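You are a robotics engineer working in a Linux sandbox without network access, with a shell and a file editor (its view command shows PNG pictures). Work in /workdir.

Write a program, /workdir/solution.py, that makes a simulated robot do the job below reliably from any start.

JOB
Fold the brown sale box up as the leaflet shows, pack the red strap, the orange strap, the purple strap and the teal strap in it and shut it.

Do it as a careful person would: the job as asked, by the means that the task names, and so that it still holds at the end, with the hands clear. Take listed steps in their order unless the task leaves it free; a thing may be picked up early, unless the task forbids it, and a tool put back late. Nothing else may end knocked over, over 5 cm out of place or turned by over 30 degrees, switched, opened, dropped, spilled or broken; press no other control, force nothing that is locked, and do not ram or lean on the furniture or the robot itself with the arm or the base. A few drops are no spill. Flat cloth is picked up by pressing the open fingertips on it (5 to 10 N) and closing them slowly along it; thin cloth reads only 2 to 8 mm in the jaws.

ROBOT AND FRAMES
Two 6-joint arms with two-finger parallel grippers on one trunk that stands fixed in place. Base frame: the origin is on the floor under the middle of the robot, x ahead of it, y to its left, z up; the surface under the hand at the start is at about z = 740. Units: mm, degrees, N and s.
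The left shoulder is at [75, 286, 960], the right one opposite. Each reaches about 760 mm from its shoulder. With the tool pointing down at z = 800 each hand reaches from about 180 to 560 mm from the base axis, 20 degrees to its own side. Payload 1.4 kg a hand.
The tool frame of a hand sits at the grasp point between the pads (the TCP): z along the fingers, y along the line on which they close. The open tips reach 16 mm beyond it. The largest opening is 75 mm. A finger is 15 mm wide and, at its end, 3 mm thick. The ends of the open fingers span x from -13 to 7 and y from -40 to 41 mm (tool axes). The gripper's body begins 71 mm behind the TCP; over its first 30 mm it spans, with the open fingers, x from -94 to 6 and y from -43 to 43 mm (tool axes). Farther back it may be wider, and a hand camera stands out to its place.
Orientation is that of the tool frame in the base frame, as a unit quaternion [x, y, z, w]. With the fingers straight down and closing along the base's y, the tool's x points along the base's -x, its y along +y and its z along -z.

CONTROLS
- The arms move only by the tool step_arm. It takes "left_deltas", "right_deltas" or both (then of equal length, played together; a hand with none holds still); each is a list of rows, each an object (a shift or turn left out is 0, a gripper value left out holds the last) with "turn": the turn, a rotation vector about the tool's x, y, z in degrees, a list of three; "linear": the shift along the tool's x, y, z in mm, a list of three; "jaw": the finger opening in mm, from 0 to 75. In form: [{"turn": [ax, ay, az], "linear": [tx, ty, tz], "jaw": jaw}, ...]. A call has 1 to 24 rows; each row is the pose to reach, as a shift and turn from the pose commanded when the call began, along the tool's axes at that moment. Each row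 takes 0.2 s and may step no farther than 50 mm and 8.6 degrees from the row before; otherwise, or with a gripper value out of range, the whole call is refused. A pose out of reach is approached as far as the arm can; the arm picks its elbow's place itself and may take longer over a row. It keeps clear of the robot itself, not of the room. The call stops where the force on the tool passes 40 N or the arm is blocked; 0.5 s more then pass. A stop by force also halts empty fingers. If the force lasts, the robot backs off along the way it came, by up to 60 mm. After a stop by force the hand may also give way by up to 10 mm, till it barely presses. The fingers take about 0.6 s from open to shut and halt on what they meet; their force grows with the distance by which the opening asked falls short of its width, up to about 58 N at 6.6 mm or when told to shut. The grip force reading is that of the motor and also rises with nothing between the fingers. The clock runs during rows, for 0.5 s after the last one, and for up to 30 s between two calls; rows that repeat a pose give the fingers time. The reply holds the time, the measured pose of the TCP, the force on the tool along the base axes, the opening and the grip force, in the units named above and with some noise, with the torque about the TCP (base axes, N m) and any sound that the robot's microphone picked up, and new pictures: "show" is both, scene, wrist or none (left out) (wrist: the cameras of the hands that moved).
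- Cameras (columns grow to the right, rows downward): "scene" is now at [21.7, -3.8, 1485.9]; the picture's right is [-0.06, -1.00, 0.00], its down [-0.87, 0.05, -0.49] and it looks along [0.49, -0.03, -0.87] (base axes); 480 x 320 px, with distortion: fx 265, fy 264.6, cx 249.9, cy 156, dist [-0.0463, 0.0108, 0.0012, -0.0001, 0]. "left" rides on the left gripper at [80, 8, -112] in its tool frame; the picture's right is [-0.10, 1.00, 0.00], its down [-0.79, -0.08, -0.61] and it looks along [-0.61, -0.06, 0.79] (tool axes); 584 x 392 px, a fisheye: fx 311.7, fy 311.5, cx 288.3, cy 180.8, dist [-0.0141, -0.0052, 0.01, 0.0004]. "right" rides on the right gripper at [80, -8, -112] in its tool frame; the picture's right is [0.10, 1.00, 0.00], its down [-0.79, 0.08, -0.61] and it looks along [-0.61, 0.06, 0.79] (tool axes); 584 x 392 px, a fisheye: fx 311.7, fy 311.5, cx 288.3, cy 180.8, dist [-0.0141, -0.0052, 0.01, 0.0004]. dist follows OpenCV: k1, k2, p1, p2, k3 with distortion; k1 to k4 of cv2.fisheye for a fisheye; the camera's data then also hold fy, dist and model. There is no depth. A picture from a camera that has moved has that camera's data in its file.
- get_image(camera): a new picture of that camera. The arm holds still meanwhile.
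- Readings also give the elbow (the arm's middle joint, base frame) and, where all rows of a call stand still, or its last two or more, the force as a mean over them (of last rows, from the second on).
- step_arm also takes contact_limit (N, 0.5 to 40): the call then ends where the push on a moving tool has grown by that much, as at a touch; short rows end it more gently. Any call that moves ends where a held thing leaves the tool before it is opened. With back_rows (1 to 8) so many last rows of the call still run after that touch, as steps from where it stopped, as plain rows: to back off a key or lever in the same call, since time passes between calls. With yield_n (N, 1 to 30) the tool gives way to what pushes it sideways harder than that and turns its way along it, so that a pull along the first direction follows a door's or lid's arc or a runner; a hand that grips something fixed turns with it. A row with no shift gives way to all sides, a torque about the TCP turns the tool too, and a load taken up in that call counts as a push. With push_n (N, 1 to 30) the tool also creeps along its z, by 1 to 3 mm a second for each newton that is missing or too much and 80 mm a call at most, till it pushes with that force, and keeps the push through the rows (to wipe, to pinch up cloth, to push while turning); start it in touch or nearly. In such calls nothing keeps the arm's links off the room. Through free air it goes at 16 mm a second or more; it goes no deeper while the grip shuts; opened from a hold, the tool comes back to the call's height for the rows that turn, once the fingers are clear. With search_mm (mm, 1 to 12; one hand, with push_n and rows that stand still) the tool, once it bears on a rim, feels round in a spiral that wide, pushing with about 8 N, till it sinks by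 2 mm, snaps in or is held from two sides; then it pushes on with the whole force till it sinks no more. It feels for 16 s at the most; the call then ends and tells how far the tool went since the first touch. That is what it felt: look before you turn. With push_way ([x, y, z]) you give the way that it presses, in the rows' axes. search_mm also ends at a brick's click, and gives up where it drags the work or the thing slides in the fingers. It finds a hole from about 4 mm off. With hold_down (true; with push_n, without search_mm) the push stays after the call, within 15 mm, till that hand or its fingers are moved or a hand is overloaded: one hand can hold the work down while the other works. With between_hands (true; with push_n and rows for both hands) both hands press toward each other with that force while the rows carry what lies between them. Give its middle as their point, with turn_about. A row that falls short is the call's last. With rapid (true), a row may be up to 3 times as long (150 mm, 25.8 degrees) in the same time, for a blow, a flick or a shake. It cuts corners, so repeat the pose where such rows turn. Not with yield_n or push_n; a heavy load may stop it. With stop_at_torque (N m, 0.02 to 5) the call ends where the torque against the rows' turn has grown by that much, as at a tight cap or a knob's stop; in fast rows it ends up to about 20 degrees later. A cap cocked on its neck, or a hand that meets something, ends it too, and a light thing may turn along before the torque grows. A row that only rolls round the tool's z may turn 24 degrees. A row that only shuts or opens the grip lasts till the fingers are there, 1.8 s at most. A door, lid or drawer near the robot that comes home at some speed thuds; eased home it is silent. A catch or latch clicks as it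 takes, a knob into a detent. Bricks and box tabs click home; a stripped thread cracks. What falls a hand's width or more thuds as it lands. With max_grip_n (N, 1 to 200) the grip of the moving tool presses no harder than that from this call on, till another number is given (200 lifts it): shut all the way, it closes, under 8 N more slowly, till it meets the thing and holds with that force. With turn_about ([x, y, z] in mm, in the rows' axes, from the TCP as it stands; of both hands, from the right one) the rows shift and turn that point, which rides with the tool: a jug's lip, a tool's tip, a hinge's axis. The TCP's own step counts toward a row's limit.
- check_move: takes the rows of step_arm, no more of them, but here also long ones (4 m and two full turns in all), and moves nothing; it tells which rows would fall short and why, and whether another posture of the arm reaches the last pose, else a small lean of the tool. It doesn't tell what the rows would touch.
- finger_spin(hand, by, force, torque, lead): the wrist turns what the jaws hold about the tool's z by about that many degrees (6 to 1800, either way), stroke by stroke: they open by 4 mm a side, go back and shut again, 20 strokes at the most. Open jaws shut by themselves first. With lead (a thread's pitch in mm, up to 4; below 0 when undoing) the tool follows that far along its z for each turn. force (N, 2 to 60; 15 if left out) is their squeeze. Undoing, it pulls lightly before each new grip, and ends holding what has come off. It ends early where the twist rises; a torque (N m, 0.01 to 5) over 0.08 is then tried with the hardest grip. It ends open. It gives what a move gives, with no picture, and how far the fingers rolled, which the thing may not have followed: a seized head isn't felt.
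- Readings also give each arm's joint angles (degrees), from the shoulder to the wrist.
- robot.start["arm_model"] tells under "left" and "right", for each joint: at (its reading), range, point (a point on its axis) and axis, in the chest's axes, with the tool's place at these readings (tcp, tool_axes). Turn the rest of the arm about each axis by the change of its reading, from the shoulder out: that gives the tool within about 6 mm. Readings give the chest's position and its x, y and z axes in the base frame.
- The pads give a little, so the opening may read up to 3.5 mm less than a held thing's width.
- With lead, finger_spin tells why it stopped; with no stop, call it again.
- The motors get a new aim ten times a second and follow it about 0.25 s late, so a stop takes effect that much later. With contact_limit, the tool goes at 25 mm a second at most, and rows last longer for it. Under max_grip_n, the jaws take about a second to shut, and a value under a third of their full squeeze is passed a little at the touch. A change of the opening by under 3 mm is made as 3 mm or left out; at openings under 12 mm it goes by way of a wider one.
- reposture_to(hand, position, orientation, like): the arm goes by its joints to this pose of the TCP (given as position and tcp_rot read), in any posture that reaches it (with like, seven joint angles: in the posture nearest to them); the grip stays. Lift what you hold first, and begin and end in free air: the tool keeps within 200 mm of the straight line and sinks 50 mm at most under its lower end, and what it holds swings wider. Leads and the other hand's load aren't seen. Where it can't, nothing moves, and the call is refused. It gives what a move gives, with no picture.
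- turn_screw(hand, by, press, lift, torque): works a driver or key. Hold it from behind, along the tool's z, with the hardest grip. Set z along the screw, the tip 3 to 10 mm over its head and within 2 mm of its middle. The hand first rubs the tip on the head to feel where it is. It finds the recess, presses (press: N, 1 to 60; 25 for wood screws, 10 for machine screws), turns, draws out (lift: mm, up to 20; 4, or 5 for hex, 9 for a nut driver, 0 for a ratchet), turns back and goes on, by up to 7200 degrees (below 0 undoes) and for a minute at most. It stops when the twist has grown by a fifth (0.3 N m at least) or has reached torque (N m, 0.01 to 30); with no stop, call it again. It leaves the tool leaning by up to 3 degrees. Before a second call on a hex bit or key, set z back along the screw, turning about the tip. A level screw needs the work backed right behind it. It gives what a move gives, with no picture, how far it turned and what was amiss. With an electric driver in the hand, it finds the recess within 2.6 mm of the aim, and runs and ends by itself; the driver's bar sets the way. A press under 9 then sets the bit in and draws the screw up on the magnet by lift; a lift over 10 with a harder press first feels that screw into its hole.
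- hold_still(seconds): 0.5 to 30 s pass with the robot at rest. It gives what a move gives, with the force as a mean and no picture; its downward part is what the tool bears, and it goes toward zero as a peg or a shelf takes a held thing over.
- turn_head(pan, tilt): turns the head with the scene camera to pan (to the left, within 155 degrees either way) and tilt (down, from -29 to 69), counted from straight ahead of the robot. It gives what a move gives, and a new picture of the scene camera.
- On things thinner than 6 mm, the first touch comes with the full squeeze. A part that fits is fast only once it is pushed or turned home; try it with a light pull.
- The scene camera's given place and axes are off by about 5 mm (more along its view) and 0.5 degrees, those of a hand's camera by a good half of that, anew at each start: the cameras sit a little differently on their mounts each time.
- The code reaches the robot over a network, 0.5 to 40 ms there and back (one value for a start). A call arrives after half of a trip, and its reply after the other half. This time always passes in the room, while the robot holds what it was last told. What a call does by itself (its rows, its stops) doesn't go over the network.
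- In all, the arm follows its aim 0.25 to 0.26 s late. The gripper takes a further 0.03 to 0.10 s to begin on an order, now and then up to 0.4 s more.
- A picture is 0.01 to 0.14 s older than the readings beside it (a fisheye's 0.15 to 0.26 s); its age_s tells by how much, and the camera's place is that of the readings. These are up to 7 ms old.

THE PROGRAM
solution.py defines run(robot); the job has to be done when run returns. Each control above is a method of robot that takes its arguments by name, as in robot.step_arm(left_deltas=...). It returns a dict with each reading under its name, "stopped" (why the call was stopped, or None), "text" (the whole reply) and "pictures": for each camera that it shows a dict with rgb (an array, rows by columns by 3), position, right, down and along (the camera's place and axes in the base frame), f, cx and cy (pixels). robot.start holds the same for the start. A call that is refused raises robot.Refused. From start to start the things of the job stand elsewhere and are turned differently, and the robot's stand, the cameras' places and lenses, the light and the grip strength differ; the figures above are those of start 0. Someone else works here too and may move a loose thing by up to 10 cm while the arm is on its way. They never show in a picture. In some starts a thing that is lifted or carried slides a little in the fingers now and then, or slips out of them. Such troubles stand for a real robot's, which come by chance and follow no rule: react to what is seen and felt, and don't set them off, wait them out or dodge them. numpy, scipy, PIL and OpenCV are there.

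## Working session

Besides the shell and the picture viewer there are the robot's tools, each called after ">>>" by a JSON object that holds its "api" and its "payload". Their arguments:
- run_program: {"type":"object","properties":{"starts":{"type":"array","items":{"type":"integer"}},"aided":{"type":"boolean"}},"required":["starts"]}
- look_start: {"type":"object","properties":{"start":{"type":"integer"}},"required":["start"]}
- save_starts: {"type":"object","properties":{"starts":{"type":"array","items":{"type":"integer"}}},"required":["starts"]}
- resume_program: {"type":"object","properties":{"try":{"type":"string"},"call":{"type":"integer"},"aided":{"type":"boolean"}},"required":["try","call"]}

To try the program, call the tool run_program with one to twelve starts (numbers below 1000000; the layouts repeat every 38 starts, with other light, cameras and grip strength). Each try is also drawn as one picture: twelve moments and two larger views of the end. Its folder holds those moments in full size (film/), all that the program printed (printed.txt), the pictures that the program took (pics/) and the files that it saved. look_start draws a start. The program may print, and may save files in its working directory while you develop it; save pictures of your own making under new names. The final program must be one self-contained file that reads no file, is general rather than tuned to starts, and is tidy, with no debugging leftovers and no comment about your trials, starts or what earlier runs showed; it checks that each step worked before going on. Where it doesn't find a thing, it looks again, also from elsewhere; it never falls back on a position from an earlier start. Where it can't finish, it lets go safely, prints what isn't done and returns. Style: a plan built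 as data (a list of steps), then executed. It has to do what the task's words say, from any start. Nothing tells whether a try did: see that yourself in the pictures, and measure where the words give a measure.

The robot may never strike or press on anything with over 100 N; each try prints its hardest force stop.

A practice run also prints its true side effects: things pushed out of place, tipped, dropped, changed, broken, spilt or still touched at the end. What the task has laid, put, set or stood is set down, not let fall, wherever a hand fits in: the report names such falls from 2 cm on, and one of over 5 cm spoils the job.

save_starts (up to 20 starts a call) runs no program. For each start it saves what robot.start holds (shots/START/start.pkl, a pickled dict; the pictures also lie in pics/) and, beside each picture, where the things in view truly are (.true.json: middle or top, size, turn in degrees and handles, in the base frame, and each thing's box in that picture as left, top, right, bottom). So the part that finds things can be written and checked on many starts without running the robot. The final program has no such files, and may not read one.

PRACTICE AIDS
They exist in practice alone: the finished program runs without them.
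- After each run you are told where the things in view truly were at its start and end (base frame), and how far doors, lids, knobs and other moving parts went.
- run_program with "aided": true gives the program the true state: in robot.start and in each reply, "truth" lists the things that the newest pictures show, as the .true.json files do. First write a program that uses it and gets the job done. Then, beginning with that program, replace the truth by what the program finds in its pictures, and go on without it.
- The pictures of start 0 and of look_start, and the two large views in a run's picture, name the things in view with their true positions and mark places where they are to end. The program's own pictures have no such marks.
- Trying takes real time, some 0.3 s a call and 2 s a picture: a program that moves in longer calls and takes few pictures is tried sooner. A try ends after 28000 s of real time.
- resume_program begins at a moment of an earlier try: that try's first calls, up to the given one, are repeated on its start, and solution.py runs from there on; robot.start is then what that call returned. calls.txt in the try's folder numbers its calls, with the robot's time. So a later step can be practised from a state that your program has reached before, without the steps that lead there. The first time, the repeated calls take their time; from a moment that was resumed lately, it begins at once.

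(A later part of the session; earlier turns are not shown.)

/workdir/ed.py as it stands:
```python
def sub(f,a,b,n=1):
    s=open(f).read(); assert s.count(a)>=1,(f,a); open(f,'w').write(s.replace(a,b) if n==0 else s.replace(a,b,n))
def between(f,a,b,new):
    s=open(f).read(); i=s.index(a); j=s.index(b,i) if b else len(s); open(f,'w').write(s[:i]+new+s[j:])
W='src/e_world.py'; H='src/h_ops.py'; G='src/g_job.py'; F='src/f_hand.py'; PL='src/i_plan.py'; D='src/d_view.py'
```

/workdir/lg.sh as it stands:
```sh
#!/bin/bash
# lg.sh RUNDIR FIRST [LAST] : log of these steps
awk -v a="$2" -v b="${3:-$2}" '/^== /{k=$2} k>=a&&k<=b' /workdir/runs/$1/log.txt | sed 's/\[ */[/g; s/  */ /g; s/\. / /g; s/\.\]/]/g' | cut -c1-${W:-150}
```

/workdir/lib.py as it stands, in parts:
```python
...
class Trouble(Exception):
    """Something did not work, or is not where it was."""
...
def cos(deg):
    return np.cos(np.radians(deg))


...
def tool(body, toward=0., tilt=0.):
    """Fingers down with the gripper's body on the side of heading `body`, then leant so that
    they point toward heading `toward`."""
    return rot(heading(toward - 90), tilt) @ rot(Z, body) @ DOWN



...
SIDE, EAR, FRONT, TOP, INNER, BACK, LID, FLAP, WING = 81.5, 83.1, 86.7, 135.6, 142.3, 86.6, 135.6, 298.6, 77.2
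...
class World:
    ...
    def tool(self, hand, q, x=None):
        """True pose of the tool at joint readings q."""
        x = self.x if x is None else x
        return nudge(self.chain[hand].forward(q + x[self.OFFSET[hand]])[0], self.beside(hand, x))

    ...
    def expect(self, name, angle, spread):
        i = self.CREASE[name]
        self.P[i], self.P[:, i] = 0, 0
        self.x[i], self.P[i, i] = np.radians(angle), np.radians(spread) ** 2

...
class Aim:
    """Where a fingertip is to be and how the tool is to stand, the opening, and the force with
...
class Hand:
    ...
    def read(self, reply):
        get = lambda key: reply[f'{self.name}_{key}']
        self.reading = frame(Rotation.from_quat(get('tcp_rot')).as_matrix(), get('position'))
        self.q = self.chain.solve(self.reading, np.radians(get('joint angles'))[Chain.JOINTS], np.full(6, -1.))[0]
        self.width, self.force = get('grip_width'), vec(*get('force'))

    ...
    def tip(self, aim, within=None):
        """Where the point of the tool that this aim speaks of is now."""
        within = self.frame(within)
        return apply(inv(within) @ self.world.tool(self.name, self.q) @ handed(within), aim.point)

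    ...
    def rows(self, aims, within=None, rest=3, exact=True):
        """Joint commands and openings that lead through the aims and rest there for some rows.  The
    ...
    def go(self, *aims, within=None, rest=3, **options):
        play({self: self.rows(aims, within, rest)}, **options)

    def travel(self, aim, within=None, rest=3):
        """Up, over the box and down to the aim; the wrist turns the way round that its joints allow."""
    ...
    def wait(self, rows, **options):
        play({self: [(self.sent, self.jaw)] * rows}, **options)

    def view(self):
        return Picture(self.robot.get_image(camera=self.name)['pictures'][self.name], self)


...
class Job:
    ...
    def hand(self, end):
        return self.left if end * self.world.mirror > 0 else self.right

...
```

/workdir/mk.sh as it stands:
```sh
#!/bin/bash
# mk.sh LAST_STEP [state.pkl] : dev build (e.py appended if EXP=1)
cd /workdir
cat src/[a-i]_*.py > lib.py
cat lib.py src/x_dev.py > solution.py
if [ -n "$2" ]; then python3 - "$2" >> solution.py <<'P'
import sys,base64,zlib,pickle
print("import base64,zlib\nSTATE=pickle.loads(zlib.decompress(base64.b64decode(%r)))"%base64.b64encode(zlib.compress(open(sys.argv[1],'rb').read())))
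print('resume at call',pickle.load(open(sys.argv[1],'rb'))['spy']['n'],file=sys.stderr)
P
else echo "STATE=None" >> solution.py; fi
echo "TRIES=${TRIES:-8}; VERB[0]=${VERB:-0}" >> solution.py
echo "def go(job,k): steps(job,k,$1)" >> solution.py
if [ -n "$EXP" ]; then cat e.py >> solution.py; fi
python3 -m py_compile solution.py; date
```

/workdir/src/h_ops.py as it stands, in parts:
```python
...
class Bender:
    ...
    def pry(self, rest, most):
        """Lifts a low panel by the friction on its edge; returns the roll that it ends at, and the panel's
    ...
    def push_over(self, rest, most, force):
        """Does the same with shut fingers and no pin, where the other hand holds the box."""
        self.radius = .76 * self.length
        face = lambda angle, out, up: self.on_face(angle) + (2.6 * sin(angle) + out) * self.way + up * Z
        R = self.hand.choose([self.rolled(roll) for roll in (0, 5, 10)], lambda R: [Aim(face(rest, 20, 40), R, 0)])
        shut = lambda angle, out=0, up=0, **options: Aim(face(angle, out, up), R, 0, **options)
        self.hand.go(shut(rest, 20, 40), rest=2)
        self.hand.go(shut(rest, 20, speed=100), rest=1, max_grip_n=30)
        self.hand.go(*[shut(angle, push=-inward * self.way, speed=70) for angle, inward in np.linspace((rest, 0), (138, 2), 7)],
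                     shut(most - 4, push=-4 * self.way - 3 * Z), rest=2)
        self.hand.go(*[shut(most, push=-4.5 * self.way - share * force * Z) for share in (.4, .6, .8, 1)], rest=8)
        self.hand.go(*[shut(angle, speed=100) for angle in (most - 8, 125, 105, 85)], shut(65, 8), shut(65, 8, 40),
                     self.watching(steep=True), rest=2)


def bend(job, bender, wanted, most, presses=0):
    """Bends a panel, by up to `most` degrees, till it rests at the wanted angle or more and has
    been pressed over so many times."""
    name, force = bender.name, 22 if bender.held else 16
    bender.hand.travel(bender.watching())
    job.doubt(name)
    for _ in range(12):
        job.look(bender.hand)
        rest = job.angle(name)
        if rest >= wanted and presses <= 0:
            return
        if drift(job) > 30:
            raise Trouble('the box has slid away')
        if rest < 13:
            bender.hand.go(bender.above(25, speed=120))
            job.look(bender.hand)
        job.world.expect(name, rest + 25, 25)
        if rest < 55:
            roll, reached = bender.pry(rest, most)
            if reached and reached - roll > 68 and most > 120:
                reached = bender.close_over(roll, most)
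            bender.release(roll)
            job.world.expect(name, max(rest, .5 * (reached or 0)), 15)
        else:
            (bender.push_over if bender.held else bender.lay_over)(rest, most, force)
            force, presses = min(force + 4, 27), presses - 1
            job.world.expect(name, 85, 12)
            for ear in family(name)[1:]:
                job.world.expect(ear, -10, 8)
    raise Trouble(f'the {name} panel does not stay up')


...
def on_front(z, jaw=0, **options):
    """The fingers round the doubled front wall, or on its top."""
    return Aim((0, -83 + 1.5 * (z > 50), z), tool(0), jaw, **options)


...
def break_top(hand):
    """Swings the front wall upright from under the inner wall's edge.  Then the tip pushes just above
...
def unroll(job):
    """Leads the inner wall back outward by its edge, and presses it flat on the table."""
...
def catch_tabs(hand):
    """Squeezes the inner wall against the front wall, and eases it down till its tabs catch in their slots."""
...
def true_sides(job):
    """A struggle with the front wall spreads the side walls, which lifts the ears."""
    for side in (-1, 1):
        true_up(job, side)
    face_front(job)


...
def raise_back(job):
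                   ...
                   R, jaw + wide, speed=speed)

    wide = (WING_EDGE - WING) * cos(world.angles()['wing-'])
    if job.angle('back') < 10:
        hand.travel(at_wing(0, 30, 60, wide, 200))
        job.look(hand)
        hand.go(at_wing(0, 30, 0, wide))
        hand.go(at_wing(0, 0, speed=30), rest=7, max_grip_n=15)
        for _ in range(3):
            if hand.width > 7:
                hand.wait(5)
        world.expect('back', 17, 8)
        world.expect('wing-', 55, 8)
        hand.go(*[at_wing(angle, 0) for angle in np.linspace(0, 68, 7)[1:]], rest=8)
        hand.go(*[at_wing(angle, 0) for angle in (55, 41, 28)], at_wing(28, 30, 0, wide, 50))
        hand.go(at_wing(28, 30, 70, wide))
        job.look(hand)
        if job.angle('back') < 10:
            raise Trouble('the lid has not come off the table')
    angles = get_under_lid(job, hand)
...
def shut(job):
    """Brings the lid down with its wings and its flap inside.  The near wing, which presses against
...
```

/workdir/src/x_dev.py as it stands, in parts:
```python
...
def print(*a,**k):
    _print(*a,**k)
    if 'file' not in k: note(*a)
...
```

```bash
cd /workdir && W=200 ./lg.sh 133_start37 12 | head -100
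```

```text
== 12 roll the front wall over the ears and lock it | call 340 t604 
 v1 l 1.00 box [393.5 -135.9 -3.8] err [0.5 -2.9 0.2] | off: T 46(39) I 59(66)
 344 l d[-3.7 6.9 -6.2] F[0 -1 22] w75 g0 
 v2 r 0.68/1.00 box [393.9 -135.6 -3.6] err [0.9 -2.6 0.4] F 54(52) T 55(39) I 50(66) 
 v3 l 0.92 box [394.9 -135.2 -3.3] err [1.9 -1.2 0.7] | off: T 54(39) I 49(66)
 353 l d[-0.4 2.9 -1.6] F[-1 1 18] w75 g0 
 355 r d[-4.1 -13.3 -5.9] F[-1 1 2] w0 g23 I 48 T 27 F 2
 356 r d[-4.8 6.4 -2.1] F[2 2 17] w0 g23 I 0 T -0 F 0
 357 r d[-0.3 3.7 -0 ] F[-0 -1 -1] w0 g23 I 19 T 12 F 14
 360 r d[-5 1 -2.1] F[-4 -1 -1] w0 g23 S- 92
 361 r d[-1.6 2 -0.2] F[-0 -1 -2] w0 g23 S- 87
 v4 r 0.98/0.88 box [393 -134.5 -3.8] err [0 -1.5 0.2] F ?(14) T ?(12) I ?(19) S- 88(87) 
 364 r d[6.7 0.4 -1 ] F[4 -0 -0] w0 g22 S+ 92 tilt2
 365 r d[-0.1 0.4 -2.8] F[-0 -0 -1] w0 g23 S+ 87
 v5 r 0.96/0.94 box [396.1 -135.8 -3.7] err [3.1 -2.8 0.3] F 16(14) T ?(12) I ?(19) S+ 86(87) 
 v6 l 0.97/0.97 box [393.6 -137.2 -3.7] err [0.6 -3.2 0.3] T ?(12) I ?(19) 
 372 l d[-4.1 5.4 -3.6] F[-5 4 24] w75 g0 
 v7 r 0.72/0.77 box [393.6 -135.7 -3.8] err [0.6 -1.7 0.2] F 21(14) T ?(12) I ?(19) 
 379 r d[0 -2.9 -1.9] F[3 -3 -1] w0 g11 I 46 T 29 F 61
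 380 r d[-1.2 -0.1 -1.2] F[-3 1 3] w0 g11 I 73 T 41 F 36
 381 r d[-1.2 3.7 -0.8] F[3 -2 -1] w0 g11 I 66 F 48
 382 r d[-2.1 7.4 -5.5] F[2 -1 3] w0 g11 I 72 T 42 F 55
 383 r d[-2.2 7.5 -9 ] F[2 -2 4] w0 g11 I 74 F 61 FE- 91 FE+ 93
 384 r d[-3 3.8 -3.9] F[0 -1 5] w0 g11 I 75 F 68 FE- 99 FE+ 101 S- 90 S+ 91
 385 r d[0.1 0.3 -1.2] F[-4 2 -0] w0 g11 I 33 T 20 F 26 FE- 94 FE+ 86 S- 87 S+ 87
 387 r d[-1.8 4.1 0.4] F[3 -3 1] w56 g0 I 47 T 30 F 71
 388 r d[-2.7 0.7 -7 ] F[3 -2 0] w53 g0 I 54 T 34 F 76 FE+ 88
 389 r d[-2.3 -2.2 -7.7] F[3 -3 1] w49 g0 I 62 T 38
 390 r d[-2.1 -5.4 -8.7] F[3 -2 0] w45 g0 I 71 T 43
 391 r d[-2.6 -5.2 -4.1] F[-2 -0 1] w41 g0 I 75 F 79 FE- 96 S- 89
 392 r d[-2.5 -4.4 -4.9] F[-2 -1 3] w35 g1 I 83 T 47 F 83 FE- 92
 393 r d[-2.6 -2.7 -4 ] F[1 -0 4] w32 g0 I 92 T 53 F 86 FE- 89 S+ 89
 394 r d[-2.8 -6.9 -4 ] F[-0 -3 2] w18 g0 I 113 F 90 FE+ 90
 395 r d[-4.2 3 -1.3] F[2 3 0] w8 g44 I 122 T 58
 398 r d[-4.1 -0.7 2.4] F[1 0 14] w8 g44 
 402 r d[-4.2 -1 2.4] F[1 -0 14] w8 g46 T 59
 403 r d[-3.4 2.4 -1.5] F[0 3 -5] w8 g46 I 120
 406 r d[-4.1 -0.9 2.6] F[-0 -0 14] w8 g46 
 407 r d[-3.7 4 4.8] F[-2 -0 -1] w29 g1 I 109 T 50 F 89
 408 r d[-0.8 3.8 -0.5] F[-0 -0 -1] w29 g0 I 71 T 30 F 51 FE+ 87 S- 87 S+ 87
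 v8 r 0.45 FAIL box [393.6 -135.7 -3.8] err [-0.4 -1.7 0.2] F ?(51) | off: T 90(30) I 90(71)
 v9 r 0.49 FAIL box [393.6 -135.7 -3.8] err [-0.4 -1.7 0.2] F ?(51) | off: T 90(30) I 90(71)
Trouble in "roll the front wall over the ears and lock it": the front wall has sprung back
 v10 s 1.00/1.00 box [395.7 -136.6 -3.8] err [1.7 -1.6 0.2] F 49(51) T 47(30) I 54(71) 
 v11 l 0.99 box [394.9 -137.6 -3.9] err [0.9 -2.6 0.1] | off: T 46(30) I 53(71)
 424 l d[-2.5 6.4 -5.1] F[2 -1 22] w75 g0 
 v12 r 0.66/1.00 box [395.1 -136.5 -3.6] err [1.1 -1.5 0.4] F 49(51) T 48(30) I 54(71) 
 v13 l 0.91 box [396 -136.8 -3.4] err [2 -1.8 0.6] | off: T 48(30) I 53(71)
 432 l d[-1.8 3.8 -1.6] F[-1 0 17] w75 g0 
 434 r d[-4.1 -12.6 -4.9] F[1 1 2] w0 g0 I 50 T 18 F 9
 435 r d[-4.7 7.5 -1.9] F[-0 2 17] w0 g0 I 0 T -0 F -0
 436 r d[0.1 4 1 ] F[1 -1 -2] w0 g0 I 21 T 12 F 14
 439 r d[-4.8 1.1 -1.5] F[-3 -1 1] w0 g0 S- 92
 440 r d[-1.4 2.1 1.2] F[-0 -0 -2] w0 g0 S- 87
 v14 r 0.98/0.85 box [394.2 -136.4 -4 ] err [0.2 -1.4 -0 ] F ?(14) T ?(12) I ?(21) S- 88(87) 
 443 r d[6.3 0.3 -0.6] F[5 1 -1] w0 g0 S+ 92 tilt1
 444 r d[0.2 -0 -1.6] F[0 0 -2] w0 g0 S+ 87
 v15 r 0.96/0.91 box [396.9 -137.5 -3.9] err [2.9 -2.5 0.1] F 15(14) T ?(12) I ?(21) S+ 84(87) 
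 v16 l 0.99/0.99 box [394.2 -139.3 -3.9] err [0.2 -3.3 0.1] T ?(12) I ?(21) 
 451 l d[-4.7 5.5 -4.3] F[-2 1 22] w75 g0 
 v17 r 0.72/0.72 box [394.3 -137.1 -4.1] err [0.3 -1.1 -0.1] F 24(14) T ?(12) I ?(21) 
 457 r d[-0.8 -2.7 -0.7] F[3 -1 -0] w0 g10 I 50 T 28 F 58
 458 r d[-1.3 -0.1 -0.1] F[-0 1 1] w0 g10 I 77 T 39 F 33
 459 r d[-2.1 4.9 -0.5] F[2 -1 -0] w0 g11 I 72 F 45
 460 r d[-3.5 6.9 -5.9] F[1 -1 3] w0 g10 I 77 T 41 F 50
 461 r d[-2.8 7.9 -8.7] F[2 -2 5] w0 g10 F 58 FE- 94 FE+ 96
 462 r d[-2.9 4.7 -4.1] F[-1 -0 7] w0 g10 F 68 FE- 106 FE+ 108 S- 92 S+ 92
 463 r d[0.2 0.3 -0.5] F[-1 2 0] w0 g11 I 35 T 20 F 19 FE- 95 FE+ 87 S- 87 S+ 87
 465 r d[1.4 -9.8 3.3] F[1 -8 4] w57 g1 T 25 F 37
 466 r d[1.1 -27.3 -13.8] F[1 -12 5] w54 g2 F 25
 467 r d[1.6 -34.7 -20.5] F[2 -11 3] w50 g3 T 27 F 18
 468 r d[1.1 -39.1 -19.6] F[3 -10 2] w45 g3 F 20
 469 r d[1.7 -40.5 -14.8] F[0 -9 2] w42 g3 F 24
 470 r d[1.1 -43.6 -11.1] F[-1 -9 5] w36 g4 F 26
 471 r d[1.5 -46.3 -8.2] F[-1 -9 5] w34 g4 I 44 T 32 F 19
 472 r d[1.3 -47 -2.6] F[-2 -9 5] w27 g5 I 51 T 37 F 14
 473 r d[1.8 -44 6.4] F[1 -7 3] w3 g61 I 41 T 45 F 17
 474 r d[2 -47.2 8.4] F[-0 -10 4] w3 g19 I 38 F 20
 !! stop 476 stopped in row 4 (right hand): the force on the tool passed its limit at 40 r [385.9, -272.6, 761.9] F[1.0, -1.1, 2.5]
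Trouble in "roll the front wall over the ears and lock it": stopped in row 4 (right hand): the force on the tool passed its limit at 40 N (the readings are from after the stop); the commanded pose is 
FAILED 12 roll the front wall over the ears and lock it
```

```bash
cd /workdir && cat > p.py <<'EOF'
from ed import *
between(H,'def unroll(job):','def catch_tabs(','''def astride_front(inside, z, tilt, clear, push=(0, 0), speed=40):
    """One fingertip over the front wall and so far inside it, the other before it and so far clear of it."""
    return Aim((0, inside - FRONT, z), tool(0, 90, tilt), (inside + clear) / cos(tilt), 1, (0, *push), speed=speed)


def press_top(hand):
    """Raises the front wall with one fingertip, and bends its top down with the flat of the other finger."""
    hand.travel(astride_front(-20, 85, 45, 73, speed=100), rest=0)
    hand.go(astride_front(15, 80, 45, 38, (1, 0), 70), astride_front(51, 88, 45, 2, (3, 0), 70), rest=1, max_grip_n=58)
    hand.go(astride_front(15, 72, 66, 1.4, (5, 0), 70), rest=1)
    hand.go(astride_front(15, 52, 66, 1.4, (5, -6)), rest=1)
    for force in (18, 25, 31):
        hand.go(astride_front(15, 49, 66, 1.4, (7, -force)), rest=4)
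    hand.go(astride_front(15, 52, 66, 1.4, (3, 0)), astride_front(15, 74, 66, 1.4, (3, 0)), rest=1)


def wipe_over(hand, pressed=False):
    """Wipes the top and the inner wall down over the ears with one finger, while the other backs the front wall."""
    for name, angle in dict(front=50, top=35, inner=45).items():
        hand.world.expect(name, angle, 20)
    if not pressed:
        hand.travel(astride_front(-75, 70, 45, 115, speed=100), rest=0)
        hand.go(astride_front(-20, 72, 45, 60, (1, 0), 70), astride_front(10, 74, 45, 30, (3, -1), 70), rest=1, max_grip_n=25)
    for place in ((25, 74, 45, 12, (3, -3.5)), (30, 68, 40, 7, (2, -4.3)), (34, 59, 30, 5, (.8, -5)),
                  (35, 50, 21, 3, (0, -5)), (34, 41, 13, 1.4, (0, -5)), (32, 28, 6, 1.4, (0, -5)), (25, 16, 0, 1.4, (0, -4))):
        hand.go(astride_front(*place), rest=2, max_grip_n=25)
        if hand.tip(astride_front(*place))[2] > place[1] + 14:
            raise Trouble('the inner wall does not go down')


''')
between(H,'''        if rest > 20:
            unroll(job)''','''        catch_tabs(hand)
''','''        if rest > 28:
            press_top(hand)
        elif not break_top(hand):
            true_sides(job)
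        wipe_over(hand, rest > 28)
''')
EOF
python3 p.py && VERB=1 TRIES=1 EXP=1 ./mk.sh 12 runs/126_start37/s12.pkl; grep -n "def roll_front" -A16 src/h_ops.py
```

```text
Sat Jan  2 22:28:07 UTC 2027
556:def roll_front(job):
557-    """Rolls the front wall over the ears, and presses on its top till the tabs of the inner wall click home."""
558-    world, hand = job.world, face_front(job)
559-    rest = job.angle('front')
560-    if rest < 82:
561-        if rest > 28:
562-            press_top(hand)
563-        elif not break_top(hand):
564-            true_sides(job)
565-        wipe_over(hand, rest > 28)
566-        catch_tabs(hand)
567-    hand.go(on_front(90, 75))
568-    for name in ('top', 'inner', 'side+', 'side-', 'front ear+', 'front ear-'):
569-        world.expect(name, 90, 1.5)
570-    world.expect('front', 70, 25)
571-    if not job.sees(hand) or job.angle('front') < 82:
572-        for name, angle in dict(front=50, top=40, inner=60).items():resume at call 288
```

>>> {"api": "resume_program", "payload": {"try": "129_start37", "call": 332, "aided": true}}

```text
start 37: the program ran to its end; ended at 673 s after 45 calls; force stops 0; side effects: sale box is still touched; picture: runs/134_start37/film.png
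truly, at the start (base frame, mm): brown sale box middle [364.0, -117.0, 741.0], turned 6.0 degrees; red strap middle [320.0, 326.0, 750.0], turned -91.0 degrees; brown sale box inside top [364.0, -115.0, 743.0], turned 6.0 degrees; orange strap middle [523.0, 296.0, 750.0], turned -63.0 degrees; purple strap middle [385.0, -386.0, 750.0], turned 156.0 degrees; teal strap middle [530.0, -378.0, 750.0], turned 23.0 degrees; brown sale box inner wall middle [382.0, -283.0, 741.0], turned to -0.0 degrees (shut 90.0, open 0.0); brown sale box wall top middle [379.0, -255.0, 741.0], turned to -0.0 degrees (shut 90.0, open 0.0); brown sale box front wall middle [376.0, -228.0, 741.0], turned to -0.0 degrees (shut 90.0, open 0.0); brown sale box left front ear middle [271.0, -240.0, 741.0], turned to -0.0 degrees (shut 90.0, open 0.0); brown sale box right front ear middle [482.0, -218.0, 741.0], turned to -0.0 degrees (shut 90.0, open 0.0); brown sale box left lid wing middle [246.0, 92.0, 741.0], turned to 0.0 degrees (shut 90.0, open 0.0); brown sale box left back ear middle [247.0, -18.0, 741.0], turned to 0.0 degrees (shut 90.0, open 0.0); brown sale box lid middle [341.0, 99.0, 741.0], turned to 0.0 degrees (shut 90.0, open 0.0); brown sale box back wall middle [353.0, -6.0, 741.0], turned to -0.0 degrees (shut 90.0, open 0.0); brown sale box lid flap middle [331.0, 200.0, 741.0], turned to 0.0 degrees (shut 90.0, open 0.0)
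truly, at the end (base frame, mm): brown sale box middle [393.0, -133.0, 741.0], turned -4.0 degrees; brown sale box inside top [394.0, -132.0, 743.0], turned -4.0 degrees; purple strap middle [315.0, -387.0, 750.0], turned 153.0 degrees; teal strap middle [530.0, -378.0, 750.0], turned 23.0 degrees; brown sale box inner wall middle [388.0, -227.0, 795.0], turned to 69.1 degrees (shut 90.0, open 0.0); brown sale box left back ear middle [343.0, -51.0, 767.0], turned to 98.8 degrees (shut 90.0, open 0.0); brown sale box wall top middle [386.0, -249.0, 784.0], turned to 39.3 degrees (shut 90.0, open 0.0); brown sale box right back ear middle [454.0, -53.0, 767.0], turned to 88.7 degrees (shut 90.0, open 0.0); brown sale box back wall middle [400.0, -22.0, 742.0], turned to 0.0 degrees (shut 90.0, open 0.0); brown sale box front wall middle [387.0, -235.0, 761.0], turned to 52.4 degrees (shut 90.0, open 0.0); brown sale box right side middle [476.0, -138.0, 766.0], turned to 86.9 degrees (shut 90.0, open 0.0); brown sale box left side middle [311.0, -128.0, 766.0], turned to 87.4 degrees (shut 90.0, open 0.0); brown sale box right front ear middle [442.0, -221.0, 768.0], turned to 86.8 degrees (shut 90.0, open 0.0); brown sale box left front ear middle [335.0, -213.0, 767.0], turned to 89.3 degrees (shut 90.0, open 0.0); brown sale box lid middle [407.0, 84.0, 742.0], turned to -0.0 degrees (shut 90.0, open 0.0); brown sale box left lid wing middle [311.0, 93.0, 742.0], turned to 0.1 degrees (shut 90.0, open 0.0)
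truly, parts that move: brown sale box inner wall turns from 90 (shut) to 0 (open) degrees: -0 at the start, -0 to 116.7 on the way, 69.1 at the end; brown sale box wall top turns from 90 (shut) to 0 (open) degrees: -0 at the start, -0 to 68.2 on the way, 39.3 at the end; brown sale box front wall turns from 90 (shut) to 0 (open) degrees: -0 at the start, -0 to 90.5 on the way, 52.4 at the end; brown sale box left front ear turns from 90 (shut) to 0 (open) degrees: -0 at the start, -0 to 92.5 on the way, 89.3 at the end; brown sale box right front ear turns from 90 (shut) to 0 (open) degrees: -0 at the start, -0 to 92 on the way, 86.8 at the end; brown sale box left lid wing turns from 90 (shut) to 0 (open) degrees: 0 at the start, 0 to 0.1 on the way, 0.1 at the end; brown sale box left back ear turns from 90 (shut) to 0 (open) degrees: 0 at the start, 0 to 98.9 on the way, 98.8 at the end; brown sale box lid turns from 90 (shut) to 0 (open) degrees: 0 at the start, 0 to 0 on the way, -0 at the end
Trouble in "roll the front wall over the ears and lock it": the front wall has sprung back
FAILED 12 roll the front wall over the ears and lock it
```

```bash
cd /workdir && W=200 ./lg.sh 134_start37 12 | head -100
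```

```text
== 12 roll the front wall over the ears and lock it | call 340 t604 
 v1 l 0.99 box [393.6 -136 -3.8] err [0.6 -3 0.2] | off: T 46(39) I 59(66)
 343 l d[-0.5 1 -0.3] F[1 0 2] w75 g0 
 344 l d[-4.6 7.2 -5.8] F[0 0 22] w75 g0 
 v2 r 0.67/1.00 box [394.3 -135.5 -3.4] err [1.3 -2.5 0.6] F 53(52) T 43(39) I 68(66) 
 348 r d[-0.8 1.8 2.3] F[2 -4 -1] w74 g0 F 89 FE+ 90
 349 r d[-1.2 3.3 -0.3] F[-1 0 2] w41 g1 F 90 FE- 92 FE+ 91
 350 r d[-3.6 1.5 -4.9] F[-3 -1 8] w41 g4 I 75 T 48 F 82 FE+ 89
 351 r d[-4.5 1.9 -6.9] F[3 -5 19] w42 g10 I 68 T 58 FE- 90
 352 r d[-4.5 1.7 -9.3] F[2 -3 24] w43 g12 I 64 T 63 S+ 89
 353 r d[-4.9 1.6 -11.4] F[3 -2 30] w43 g15 I 60 T 68 S- 89
 354 r d[-1.2 -1 -4.1] F[2 -3 -3] w41 g0 I 66 T 39 S- 87 S+ 87
 355 r d[-2.5 -0.2 -10.4] F[6 -2 -2] w53 g0 F 61 FE+ 87
 356 r d[-2.6 -3.4 -10.8] F[2 -1 0] w49 g0 I 70 T 41 F 64
 357 r d[-3 -4.6 -9 ] F[3 -1 0] w45 g0 I 74 F 70 FE+ 92
 358 r d[-2.9 -7.3 -4.8] F[-1 -2 2] w40 g2 I 82 F 72 FE+ 90 S- 90 S+ 90
 359 r d[-3 -4.9 -0.7] F[-3 -2 6] w37 g4 I 93 T 32 F 77 FE- 92
 360 r d[-3.7 -1.1 -3.7] F[-1 -0 3] w33 g0 I 96 T 47 F 86 FE- 90
 361 r d[-4.1 -1.4 -4.1] F[-3 -1 1] w25 g0 I 103 T 57 F 88
 362 r d[-3.6 3.7 -1.9] F[2 2 -1] w8 g44 I 117 T 63 F 90
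 363 r d[-4.3 0.8 -2 ] F[-3 -0 0] w8 g44 
 364 r d[-4.3 0.8 -2 ] F[-2 -1 -0] w8 g43 
 365 r d[-4 0.6 1.9] F[0 -0 14] w8 g43 
 366 r d[-3.2 3.8 -1.7] F[1 3 -4] w8 g45 
 367 r d[-4.4 0.8 -2 ] F[-2 -2 -0] w9 g19 
 368 r d[-4.1 1 -2 ] F[-2 -1 1] w9 g7 
 369 r d[-3.9 -0.2 1.3] F[-1 -1 12] w9 g8 
 370 r d[-2.8 3.8 -2.6] F[2 5 -7] w8 g60 
 371 r d[-4.2 0.7 -3 ] F[-1 -1 1] w9 g18 
 372 r d[-4.3 0.2 -3.1] F[-3 -2 -0] w9 g8 
 373 r d[-3.7 -0 0.8] F[0 0 12] w9 g7 
 374 r d[-2.7 4.1 3.8] F[-1 1 -1] w30 g1 I 103 T 57 F 88
 375 r d[-0.4 3.6 1.2] F[-0 1 -2] w30 g0 I 69 T 39 F 52 FE+ 87 S- 87 S+ 87
 376 r d[-0.3 3.6 1.5] F[0 0 -2] w75 g0 
 v3 r 0.51/0.78 box [393.8 -135.6 -3.5] err [0.8 -2.6 0.5] F 52(52) | off: T 90(39) I 90(69)
Trouble in "roll the front wall over the ears and lock it": the front wall has sprung back
FAILED 12 roll the front wall over the ears and lock it
```

```bash
cd /workdir && cat > wl.py <<'EOF'
import glob,re,sys
for d in sorted(sum((glob.glob('runs/%s_start*'%p) for p in sys.argv[1:]),[])):
    try: L=open(d+'/log.txt').read().split('== 12')[1].split('\n== ')[0].split('\n')
    except Exception: continue
    T=I=0; rows=[]; on=False
    for l in L:
        m=re.match(r'\s+(\d+) [rl] d\[(.*?)\] F\[(.*?)\] w(\d+) g\d+ ?(.*)',l)
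        if not m: continue
        for k,v in re.findall(r'(\w+)[+-]? (-?\d+)',m[5]):
            if k=='T': T=int(v)
            if k=='I': I=int(v)
        if not on and 54<=int(m[4])<=58: on=True
        if on and len(rows)<8: rows.append('%+5.1f T%2d I%3d'%(float(m[2].split()[2]),T,I))
    if rows: print('%-7s'%d[5:].replace('start',''),' | '.join(rows[2:]))
EOF
python3 wl.py '12[014-9]' 130
```

```text
120_10   -4.9 T38 I 36 |  -2.3 T46 I 43 |  +1.0 T54 I 46 |  -2.2 T75 I 46 |  -3.6 T92 I 46 |  +0.1 T97 I 58
120_12   -7.1 T44 I 38 |  -4.9 T54 I 44 |  -2.0 T64 I 46 |  +0.6 T72 I 46 |  -3.0 T91 I 46 |  +0.1 T97 I 61
120_24   -5.7 T40 I 34 |  -3.1 T53 I 38 |  -1.9 T68 I 38 |  -3.3 T84 I 38 |  -3.2 T96 I 42 |  -1.3 T96 I 59
120_5    -5.5 T43 I 37 |  -3.4 T52 I 44 |  -1.4 T64 I 44 |  -3.8 T80 I 47 |  -2.4 T89 I 52 |  -1.3 T95 I 63
120_8    -6.9 T41 I 40 |  -4.1 T50 I 46 |  -2.4 T62 I 46 |  -4.3 T74 I 48 |  -3.9 T90 I 50 |  +0.1 T97 I 58
121_10   -3.9 T31 I 38 |  -1.9 T52 I 38 |  +1.4 T62 I 38 |  +5.0 T64 I 47 |  -5.5 T93 I 49 |  -1.4 T97 I 59
121_13   -5.8 T42 I 37 |  -4.2 T51 I 44 |  -1.7 T63 I 44 |  +0.8 T72 I 45 |  -2.4 T91 I 45 |  +1.5 T97 I 57
121_14   -6.9 T46 I 34 |  -3.1 T53 I 38 |  -1.3 T60 I 46 |  -0.7 T66 I 52 |  -3.6 T85 I 55 |  -2.1 T97 I 60
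121_15   -7.3 T48 I 31 |  -3.4 T56 I 36 |  -0.8 T68 I 38 |  -3.0 T84 I 38 |  -3.2 T97 I 39 |  +1.4 T97 I 54
121_18   -4.9 T31 I 37 |  -1.4 T47 I 37 |  +4.5 T52 I 39 | +10.7 T52 I 43 | +21.4 T55 I 47 |  -2.1 T96 I 60
121_3    -7.2 T43 I 36 |  -4.3 T52 I 42 |  -2.6 T64 I 44 |  -3.2 T78 I 44 |  -2.7 T93 I 44 |  +1.4 T97 I 55
124_0    -5.7 T50 I 33 |  -3.6 T58 I 39 |  -1.8 T68 I 41 |  -3.3 T82 I 41 |  -2.9 T97 I 44 |  -0.5 T97 I 59
124_16   -5.7 T47 I 31 |  -4.3 T58 I 38 |  -1.9 T68 I 40 |  -1.2 T79 I 40 |  -3.0 T96 I 42 |  +1.3 T97 I 58
124_2    -6.3 T41 I 39 |  -3.8 T50 I 46 |  -1.1 T61 I 46 |  -4.2 T77 I 46 |  -3.9 T92 I 50 |  +0.2 T97 I 59
124_4    -5.9 T45 I 32 |  -4.7 T56 I 39 |  -2.0 T66 I 42 |  -0.5 T79 I 42 |  -2.7 T95 I 42 |  +0.9 T97 I 56
124_6    -6.7 T48 I 33 |  -4.3 T57 I 40 |  -2.0 T67 I 42 |  -2.4 T80 I 42 |  -2.5 T94 I 42 |  +0.2 T97 I 57
124_7    -6.2 T49 I 31 |  -4.3 T59 I 36 |  -2.4 T68 I 40 |  -1.3 T79 I 40 |  -2.7 T96 I 40 |  +1.5 T97 I 55
124_9    -5.9 T51 I 26 |  -3.3 T62 I 31 |  -0.8 T74 I 31 |  +0.8 T85 I 31 |  -0.7 T98 I 38 |  +1.9 T98 I 55
125_19   -6.1 T42 I 35 |  -4.6 T53 I 42 |  -1.9 T65 I 42 |  +0.2 T73 I 42 |  -2.1 T93 I 44 |  +1.3 T97 I 56
125_22   -6.6 T42 I 37 |  -3.5 T49 I 44 |  -1.8 T62 I 46 |  -1.8 T74 I 46 |  -2.9 T90 I 48 |  +2.1 T97 I 57
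125_25   -6.6 T50 I 30 |  -3.6 T58 I 36 |  -1.2 T68 I 38 |  -4.3 T84 I 40 |  -2.4 T97 I 42 |  +0.4 T97 I 58
125_26   -5.6 T43 I 35 |  -4.0 T52 I 42 |  -1.5 T61 I 44 |  -1.6 T72 I 44 |  -3.3 T92 I 46 |  -0.9 T97 I 57
125_27   -7.1 T47 I 33 |  -5.7 T58 I 40 |  -2.4 T67 I 40 |  +0.4 T78 I 40 |  -1.8 T94 I 42 |  +1.9 T98 I 56
125_28   -6.4 T41 I 38 |  -3.3 T49 I 45 |  -0.5 T62 I 45 |  -4.8 T80 I 45 |  -4.4 T95 I 45 |  -1.2 T97 I 58
125_30   -5.2 T38 I 36 |  -2.9 T48 I 42 |  -1.0 T62 I 44 |  +1.7 T72 I 44 |  -2.1 T92 I 44 |  +2.0 T97 I 56
126_29   -4.8 T48 I 32 |  -4.6 T60 I 38 |  -3.7 T71 I 42 |  -6.8 T87 I 45 |  -4.4 T91 I 54 |  +0.1 T97 I 61
126_31   -6.1 T45 I 34 |  -5.5 T55 I 42 |  -3.1 T64 I 45 |  +1.1 T70 I 45 |  -2.6 T91 I 48 |  -0.6 T97 I 61
126_32   -6.9 T47 I 32 |  -5.2 T57 I 38 |  -1.7 T64 I 42 |  -3.6 T78 I 43 |  -3.5 T94 I 45 |  +0.4 T97 I 58
126_34   -5.3 T40 I 35 |  -3.3 T51 I 41 |  -0.9 T64 I 41 |  +1.0 T67 I 49 |  -3.2 T87 I 52 |  -0.3 T97 I 58
126_35   -6.1 T36 I 43 |  -4.1 T45 I 51 |  -2.2 T58 I 52 |  +0.4 T66 I 52 |  -2.7 T83 I 55 |  -1.0 T96 I 60
126_36   -7.1 T46 I 32 |  -6.1 T57 I 40 |  -3.1 T66 I 41 |  -1.3 T77 I 41 |  -2.5 T94 I 41 |  +1.8 T97 I 55
126_37   -1.8 T12 I 30 |  +2.2 T17 I 36 |  +5.2 T32 I 36 |  +9.8 T40 I 36 |  +3.7 T85 I 34 |  +9.8 T106 I 25
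127_37   -3.0 T26 I 36 |  -1.9 T48 I 36 |  +4.5 T54 I 36 | +11.5 T57 I 36 | +23.5 T57 I 34 | +34.5 T59 I 34
128_37   -3.4 T31 I 32 |  -2.0 T49 I 34 |  +5.3 T53 I 34 | +11.7 T55 I 34 | +23.7 T55 I 34 | +34.7 T58 I 34
129_37   -5.4 T46 I 26 |  -2.7 T54 I 32 |  +3.9 T55 I 37 |  +8.3 T55 I 48 |  +2.0 T60 I 74 |  +0.1 T65 I 92
130_37   -5.9 T46 I 27 |  -4.3 T58 I 32 |  -1.0 T69 I 34 |  +1.0 T75 I 38 |  -1.9 T96 I 38 |  +1.1 T96 I 55
```

```bash
cd /workdir && cat > p.py <<'EOF'
from ed import *
between(H,'def astride_front(','def catch_tabs(','''def wipe_over(hand):
    """Wipes the top and the inner wall down over the ears with one finger, while the other backs the front wall."""
    wipe = lambda inside, z, tilt, clear, push=(0, 0), speed=40: Aim(
        (0, inside - FRONT, z), tool(0, 90, tilt), (inside + clear) / cos(tilt), 1, (0, *push), speed=speed)
    hand.travel(wipe(-75, 70, 45, 115, speed=100), rest=0)
    for name, angle in dict(front=50, top=35, inner=45).items():
        hand.world.expect(name, angle, 20)
    hand.go(wipe(-20, 72, 45, 60, (1, 0), 70), wipe(10, 74, 45, 30, (3, -1), 70), rest=1, max_grip_n=25)
    for place in ((25, 74, 45, 12, (3, -3.5)), (30, 68, 40, 7, (2, -4.3)), (34, 59, 30, 5, (.8, -5)),
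                  (35, 50, 21, 3, (0, -5)), (34, 41, 13, 1.4, (0, -5)), (32, 28, 6, 1.4, (0, -5)), (25, 16, 0, 1.4, (0, -4))):
        hand.go(wipe(*place), rest=2)
    if hand.tip(on_front(15))[2] > 27:
        raise Trouble('the inner wall does not go down')


''')
between(H,'''        if rest > 28:
            press_top(hand)''','''        catch_tabs(hand)
''','''        if rest > 28 or not break_top(hand):
            true_sides(job)
        wipe_over(hand)
''')
EOF
python3 p.py; W=200 ./lg.sh 121_start18 3 3; W=200 ./lg.sh 125_start22 3 3;  W=200 ./lg.sh 121_start18 12 12
```

```text
== 3 fold the far side up | call 80 t120 
 v15 l 1.00 box [400.3 -93.6 0.8] err [1.3 -2.6 -0.2] 
 87 l d[-2.9 3.1 -3.7] F[-1 -1 18] w75 g0 
 v16 r 1.00 box [401 -91.5 1.1] err [2 -0.5 0.1] 
 v17 r 1.00 box [399.9 -91.9 1.1] err [0.9 -0.9 0.1] 
 95 r d[2.2 0.1 -4.2] F[-5 -0 27] w74 g0 
 trim 0.0 elbow 56
 96 r d[3.6 1.8 -4 ] F[1 1 24] w66 g4 S+ 6
 97 r d[-11.4 -3.6 -9.3] F[4 2 26] w48 g0 S+ 7
 98 r d[-0.9 -1 -0.5] F[-6 -2 -1] w74 g0 S+ 10
 v18 r 1.00/1.00 box [400.6 -91.7 0.6] err [2.6 0.3 0.6] S+ 7(10) 
 v19 r 0.99 box [398.5 -90 0.9] err [0.5 2 0.9] 
 106 r d[0.1 0 -4 ] F[-6 0 27] w74 g0 
 trim 0.0 elbow 56
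 107 r d[3.5 1.9 -4.2] F[3 1 24] w65 g6 S+ 16
 108 r d[-9.8 -3.5 -9.5] F[6 1 24] w53 g7 S+ 72
 109 r d[-2.1 0.8 0.2] F[-5 -3 -1] w75 g0 S+ 34
 v20 r 1.00/0.99 box [399 -90.7 0.4] err [1 1.3 0.4] S+ 32(34) 
 119 r d[-1 0.8 -4.2] F[1 1 28] w75 g0 
 120 r d[-0.6 2.4 -3.2] F[1 1 25] w60 g4 S+ 47
 121 r d[-11 -2.9 -9.4] F[0 0 29] w30 g0 S+ 119
 122 r d[-0.9 0.6 -0.4] F[-6 -1 -0] w75 g0 S+ 60
 v21 r 1.00/1.00 box [399.2 -90.7 0.4] err [1.2 1.3 0.4] S+ 59(60) 
 125 r d[-3.2 1.5 -4.2] F[3 3 2] w5 g38 S+ 35
 126 r d[-39.6 -10.1 -12.1] F[1 0 1] w0 g40 S+ 46
 127 r d[-43.2 -9.2 -18.9] F[2 -1 18] w0 g40 
 v22 r 0.98/0.98 box [400.8 -90.8 0.7] err [2.8 1.2 0.7] S+ 53(46) FE+ ?(-0) BE+ ?(0) 
 133 r d[-0.9 0.5 -5.8] F[-1 0 26] w74 g0 
 134 r d[-0.6 0.3 -5.1] F[1 -1 24] w60 g1 S+ 61
 !! stop 135 stopped in row 15 (right hand): the held thing left the tool; the commanded
 138 r d[-5 -3.7 -10.5] F[8 2 22] w17 g0 box-10+0-1° S+ 129
 139 r d[1.8 0.3 1.5] F[3 1 0] w75 g0 box-10+0-1° S+ 72
 v23 r 0.96/0.97 box [398.1 -92.1 -0.5] err [10.1 -0.1 0.5] S+ 76(72) FE+ 0(0) BE+ 0(0) 
 143 r d[-3.5 -4.2 -0.1] F[6 2 4] w0 g0 BE+ -4 S+ 138 FE+ -3
 144 r d[-9.2 -5.4 -7.6] F[5 -0 26] w0 g0 BE+ -24 S+ 148 FE+ -23
 145 r d[1.8 -2.2 -1.4] F[4 2 -1] w75 g0 BE+ -8 S+ 83 FE+ -8
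 v24 r 0.95/0.97 box [391.8 -91 -0.6] err [4.8 0 0.4] S+ 87(83) FE+ ?(-8) BE+ ?(-8) 
== 3 fold the far side up | call 67 t126 
 v11 l 1.00 box [401.8 -92.4 -0.7] err [1.8 -2.4 0.3] 
 74 l d[-1.8 3.2 -0.9] F[-2 2 18] w74 g0 
 v12 r 1.00 box [401.9 -89.9 -0.2] err [1.9 0.1 0.8] 
 v13 r 1.00 box [400.8 -88.7 -0.3] err [0.8 1.3 0.7] 
 83 r d[0.4 -0.9 -2.2] F[-7 -1 28] w74 g0 
 trim 8.0 elbow 57
 84 r d[2.3 0.9 -2.7] F[3 1 24] w66 g5 S+ 6
 86 r d[-10.1 -2.2 -8.3] F[1 -1 28] w57 g8 S+ 63
 87 r d[0.7 -0.9 0.3] F[-3 -3 0] w75 g0 S+ 30
 v14 r 1.00/1.00 box [402.2 -89.6 -0.7] err [1.2 0.4 0.3] S+ 29(30) 
 94 r d[-2.5 -0.8 -3.6] F[2 1 28] w75 g0 
 95 r d[-1.5 2 -2 ] F[1 -1 24] w67 g8 
 97 r d[-10.2 -2.8 -8.2] F[1 -0 30] w34 g0 S+ 113
 98 r d[1.6 0.3 0.8] F[-2 0 0] w75 g0 S+ 58
 v15 r 1.00/1.00 box [402.7 -89.9 -0.6] err [1.7 0.1 0.4] S+ 58(58) 
 101 r d[-4 0.1 -4.2] F[2 2 1] w6 g0 S+ 35
 102 r d[-43 -10.2 -13.6] F[0 -1 1] w0 g0 S+ 44
 103 r d[-48.4 -10.5 -19.3] F[5 2 19] w0 g0 
 v16 r 0.92/0.98 box [403.9 -89.4 -0.5] err [3.9 0.6 0.5] S+ 54(44) FE+ ?(0) BE+ ?(0) 
 109 r d[-2.9 -0.7 -4.3] F[0 -1 29] w75 g0 
 110 r d[-2 0 -3.7] F[-2 -2 25] w58 g2 S+ 64
 112 r d[-9.1 -4.1 -8.5] F[0 1 28] w19 g9 BE+ -16 S+ 143 FE+ -17
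 !! stop 113 stopped in row 1 (right hand): the held thing left the tool; the commanded 
 116 r d[-0.1 0 -0.2] F[-5 -2 -1] w75 g0 box-5+1+0° BE+ -6 S+ 75 FE+ -6
 v17 r 0.95/0.92 box [401.7 -89.8 -0.9] err [6.7 -0.8 0.1] S+ 78(75) FE+ -10(-6) BE+ -6(-6) 
 120 r d[1 -3 -1.3] F[9 0 5] w0 g0 BE+ -9 S+ 140 FE+ -9
 121 r d[-4.4 -4.1 -7.4] F[5 0 25] w0 g0 BE+ -28 S+ 149 FE+ -28
 122 r d[-0.8 -1.8 -2.2] F[6 3 -1] w75 g0 BE+ -11 S+ 85 FE+ -11
 v18 r 1.00/1.00 box [397.6 -87.9 -1.3] err [2.6 2.1 -0.3] S+ 86(85) FE+ ?(-11) BE+ -11(-11) 
== 12 roll the front wall over the ears and lock it | call 327 t588 
 v59 l 0.90 box [399.7 -92.9 -0.4] err [0.7 -1.9 -0.4] | off: T 19(3) I 0(18)
 333 l d[-7.7 5 -7.1] F[-1 0 21] w75 g0 
 v60 r 0.89 box [397.4 -91.8 -0.3] err [-1.6 -0.8 0.7] | off: T 19(3) I 0(18)
 339 r d[0.4 -4.1 -2.4] F[3 -3 -1] w0 g35 F 79 T 11 I 30
 340 r d[-2.6 1.8 2.9] F[-3 -0 3] w0 g36 F 82 T 8 I 24
 341 r d[-2.8 4.1 1.5] F[1 -3 4] w0 g36 F 91 T 10 FE+ 91
 342 r d[-3.2 0.8 3 ] F[-0 -7 10] w0 g36 FE- 105 T 14 I 27 FE+ 98
 343 r d[-3.3 -2.9 6.7] F[0 -10 13] w0 g35 FE- 116 T 24 I 29 FE+ 102
 344 r d[-2.3 0.6 0.6] F[-1 0 -3] w0 g35 FE- 90 F 81 T 10 I 21 FE+ 88
 345 r d[-1.2 2.7 0.3] F[0 -3 0] w0 g36 F 89
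 346 r d[-1.4 2.6 0.6] F[0 -6 8] w0 g36 FE- 96 F 91 T 19 I 27 FE+ 93
 347 r d[-1.4 -0.1 3.5] F[1 -7 12] w0 g35 FE- 116 T 27 I 32 FE+ 102
 348 r d[-1.4 1.4 0.6] F[-0 -1 -1] w0 g35 FE- 90 F 80 T 12 I 21 FE+ 88
 349 r d[0.1 4 -0.5] F[2 -2 -0] w0 g36 F 88
 350 r d[-0.9 4.1 -1.9] F[1 -3 6] w0 g36 FE- 92 F 91 T 20 I 27 FE+ 92
 351 r d[-0.6 2 0.1] F[0 -5 10] w0 g35 S- 86 FE- 105 T 30 I 34 FE+ 97
 352 r d[-0.7 0.6 -1 ] F[-0 -0 -2] w0 g35 FE- 89 F 51 T 12 I 20 FE+ 88
 353 r d[-1.8 2.6 -1 ] F[4 -3 -1] w56 g0 F 90 T 14 FE+ 91
 354 r d[-2 -6.4 -6.9] F[3 -5 2] w52 g0 FE- 96 T 24 I 31 FE+ 92
 355 r d[-1.3 -8.3 -4.9] F[2 -5 4] w48 g0 FE- 105 T 31 I 37 FE+ 97
 356 r d[-1.2 -9.9 -1.4] F[-0 -4 3] w45 g0 FE- 107 T 47 FE+ 99
 357 r d[-0.7 -9.9 4.5] F[-0 -4 6] w41 g0 T 52 I 39
 358 r d[-0.7 -8.8 10.7] F[-2 -3 11] w36 g0 FE- 104 I 43
 359 r d[-0.4 -6.7 21.4] F[-2 -4 17] w33 g0 FE- 102 T 55 I 47
 360 r d[-3.6 1.1 -2.1] F[2 1 2] w28 g1 S- 90 FE- 90 F 89 T 96 I 60 S+ 90 FE+ 90
 361 r d[-2.9 4.3 0.5] F[4 3 -1] w9 g39 S- 88 T 74 I 107 S+ 88
 !! heard: click, click
 364 r d[-2.7 0.3 -3.3] F[0 -0 10] w9 g7 T 80 I 100
 v61 r 0.60/0.80 box [395.9 -90.8 -0.4] err [-3.1 0.2 0.6] F 89(90) | off: T 90(80) I 90(99)
 371 r d[-1.3 -1.9 -6 ] F[-1 0 22] w0 g32 T 84 I 95
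```

```bash
cd /workdir && grep -lE 'w[2-9][0-9]? g[0-9]+ S[+-] [234][0-9]$' runs/12*/log.txt | wc -l; for f in runs/12[0-6]*/log.txt; do grep -HE 'd\[ ?-?[3-9][0-9]\.' $f | cut -c1-140; done | head -40; cat > p.py <<'EOF'
from ed import *
sub(H,'''        self.hand.go(shut(rest, 20, 40), rest=2)
        self.hand.go(shut(rest, 20, speed=100), rest=1, max_grip_n=30)
''','''        self.hand.go(shut(rest, 20, 40), rest=2, max_grip_n=30)
        self.hand.finish_shutting(2)
        self.hand.go(shut(rest, 20, speed=100), rest=1)
''')
sub(H,'''        for _ in range(3):
            if hand.width > 7:
                hand.wait(5)
''','''        hand.finish_shutting(7)
''')
sub(H,'''        job.world.expect(name, rest + 25, 25)
        if rest < 55:
''','''        job.world.expect(name, rest + 25, 25)
        if rest < 55:
            presses = at_least
''') if 0 else None
sub(H,'''def bend(job, bender, wanted, most, presses=0):
    """Bends a panel, by up to `most` degrees, till it rests at the wanted angle or more and has
    been pressed over so many times."""
    name, force = bender.name, 22 if bender.held else 16
''','''def bend(job, bender, wanted, most, presses=0):
    """Bends a panel, by up to `most` degrees, till it rests at the wanted angle or more and has
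    been pressed over so many times."""
    name, force, pressed = bender.name, 22 if bender.held else 16, 0
''')
sub(H,"if rest >= wanted and presses <= 0:","if rest >= wanted and pressed >= presses:")
sub(H,'''            roll, reached = bender.pry(rest, most)
''','''            (roll, reached), pressed = bender.pry(rest, most), 0
''')
sub(H,"force, presses = min(force + 4, 27), presses - 1","force, pressed = min(force + 4, 27), pressed + 1")
sub(F,'''    def view(self):''','''    def finish_shutting(self, width):
        """The jaws may begin late and shut slowly: gives them time to come down to this opening."""
        for _ in range(4):
            if self.width > width:
                self.wait(3)

    def view(self):''')
EOF
python3 p.py; sed -n '/^def bend/,/^def fold_side/p' src/h_ops.py
```

```text
34
runs/121_start18/log.txt:    126 r d[-39.6 -10.1 -12.1] F[1. 0. 1.] w0 g40 S+ 46
runs/121_start18/log.txt:    127 r d[-43.2  -9.2 -18.9] F[ 2. -1. 18.] w0 g40 
runs/121_start18/log.txt:    251 l d[-31.8  18.4  -1.9] F[-5.  5.  7.] w66 g2 box+11-7-4° BE- 10
runs/121_start3/log.txt:    274 l d[30.3  0.9  1. ] F[3. 4. 2.] w55 g22 S- 82 BE- 131
runs/125_start19/log.txt:    204 l d[-33.1  26.5  -2.7] F[-4.  8.  7.] w66 g2 box+9-9-3° BE- 8
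runs/125_start22/log.txt:    102 r d[-43.  -10.2 -13.6] F[ 0. -1.  1.] w0 g0 S+ 44
runs/125_start22/log.txt:    103 r d[-48.4 -10.5 -19.3] F[ 5.  2. 19.] w0 g0 
runs/125_start27/log.txt:    183 l d[-36.4  28.1  -1.9] F[-6. 11.  8.] w65 g3 box+7-4-3° BE- 10
runs/125_start27/log.txt:    189 l d[-34.9  35.5  -2.4] F[-8. 12.  9.] w66 g3 box+8-7-4° BE- 4
runs/125_start27/log.txt:    195 l d[-32.3  31.5  -2. ] F[-4. 12. 10.] w65 g3 box+9-8-4° BE- 6
def bend(job, bender, wanted, most, presses=0):
    """Bends a panel, by up to `most` degrees, till it rests at the wanted angle or more and has
    been pressed over so many times."""
    name, force, pressed = bender.name, 22 if bender.held else 16, 0
    bender.hand.travel(bender.watching())
    job.doubt(name)
    for _ in range(12):
        job.look(bender.hand)
        rest = job.angle(name)
        if rest >= wanted and pressed >= presses:
            return
        if drift(job) > 30:
            raise Trouble('the box has slid away')
        if rest < 13:
            bender.hand.go(bender.above(25, speed=120))
            job.look(bender.hand)
        job.world.expect(name, rest + 25, 25)
        if rest < 55:
            (roll, reached), pressed = bender.pry(rest, most), 0
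            if reached and reached - roll > 68 and most > 120:
                reached = bender.close_over(roll, most)
            bender.release(roll)
            job.world.expect(name, max(rest, .5 * (reached or 0)), 15)
        else:
            (bender.push_over if bender.held else bender.lay_over)(rest, most, force)
            force, pressed = min(force + 4, 27), pressed + 1
            job.world.expect(name, 85, 12)
            for ear in family(name)[1:]:
                job.world.expect(ear, -10, 8)
    raise Trouble(f'the {name} panel does not stay up')


def fold_side(job, name):
```

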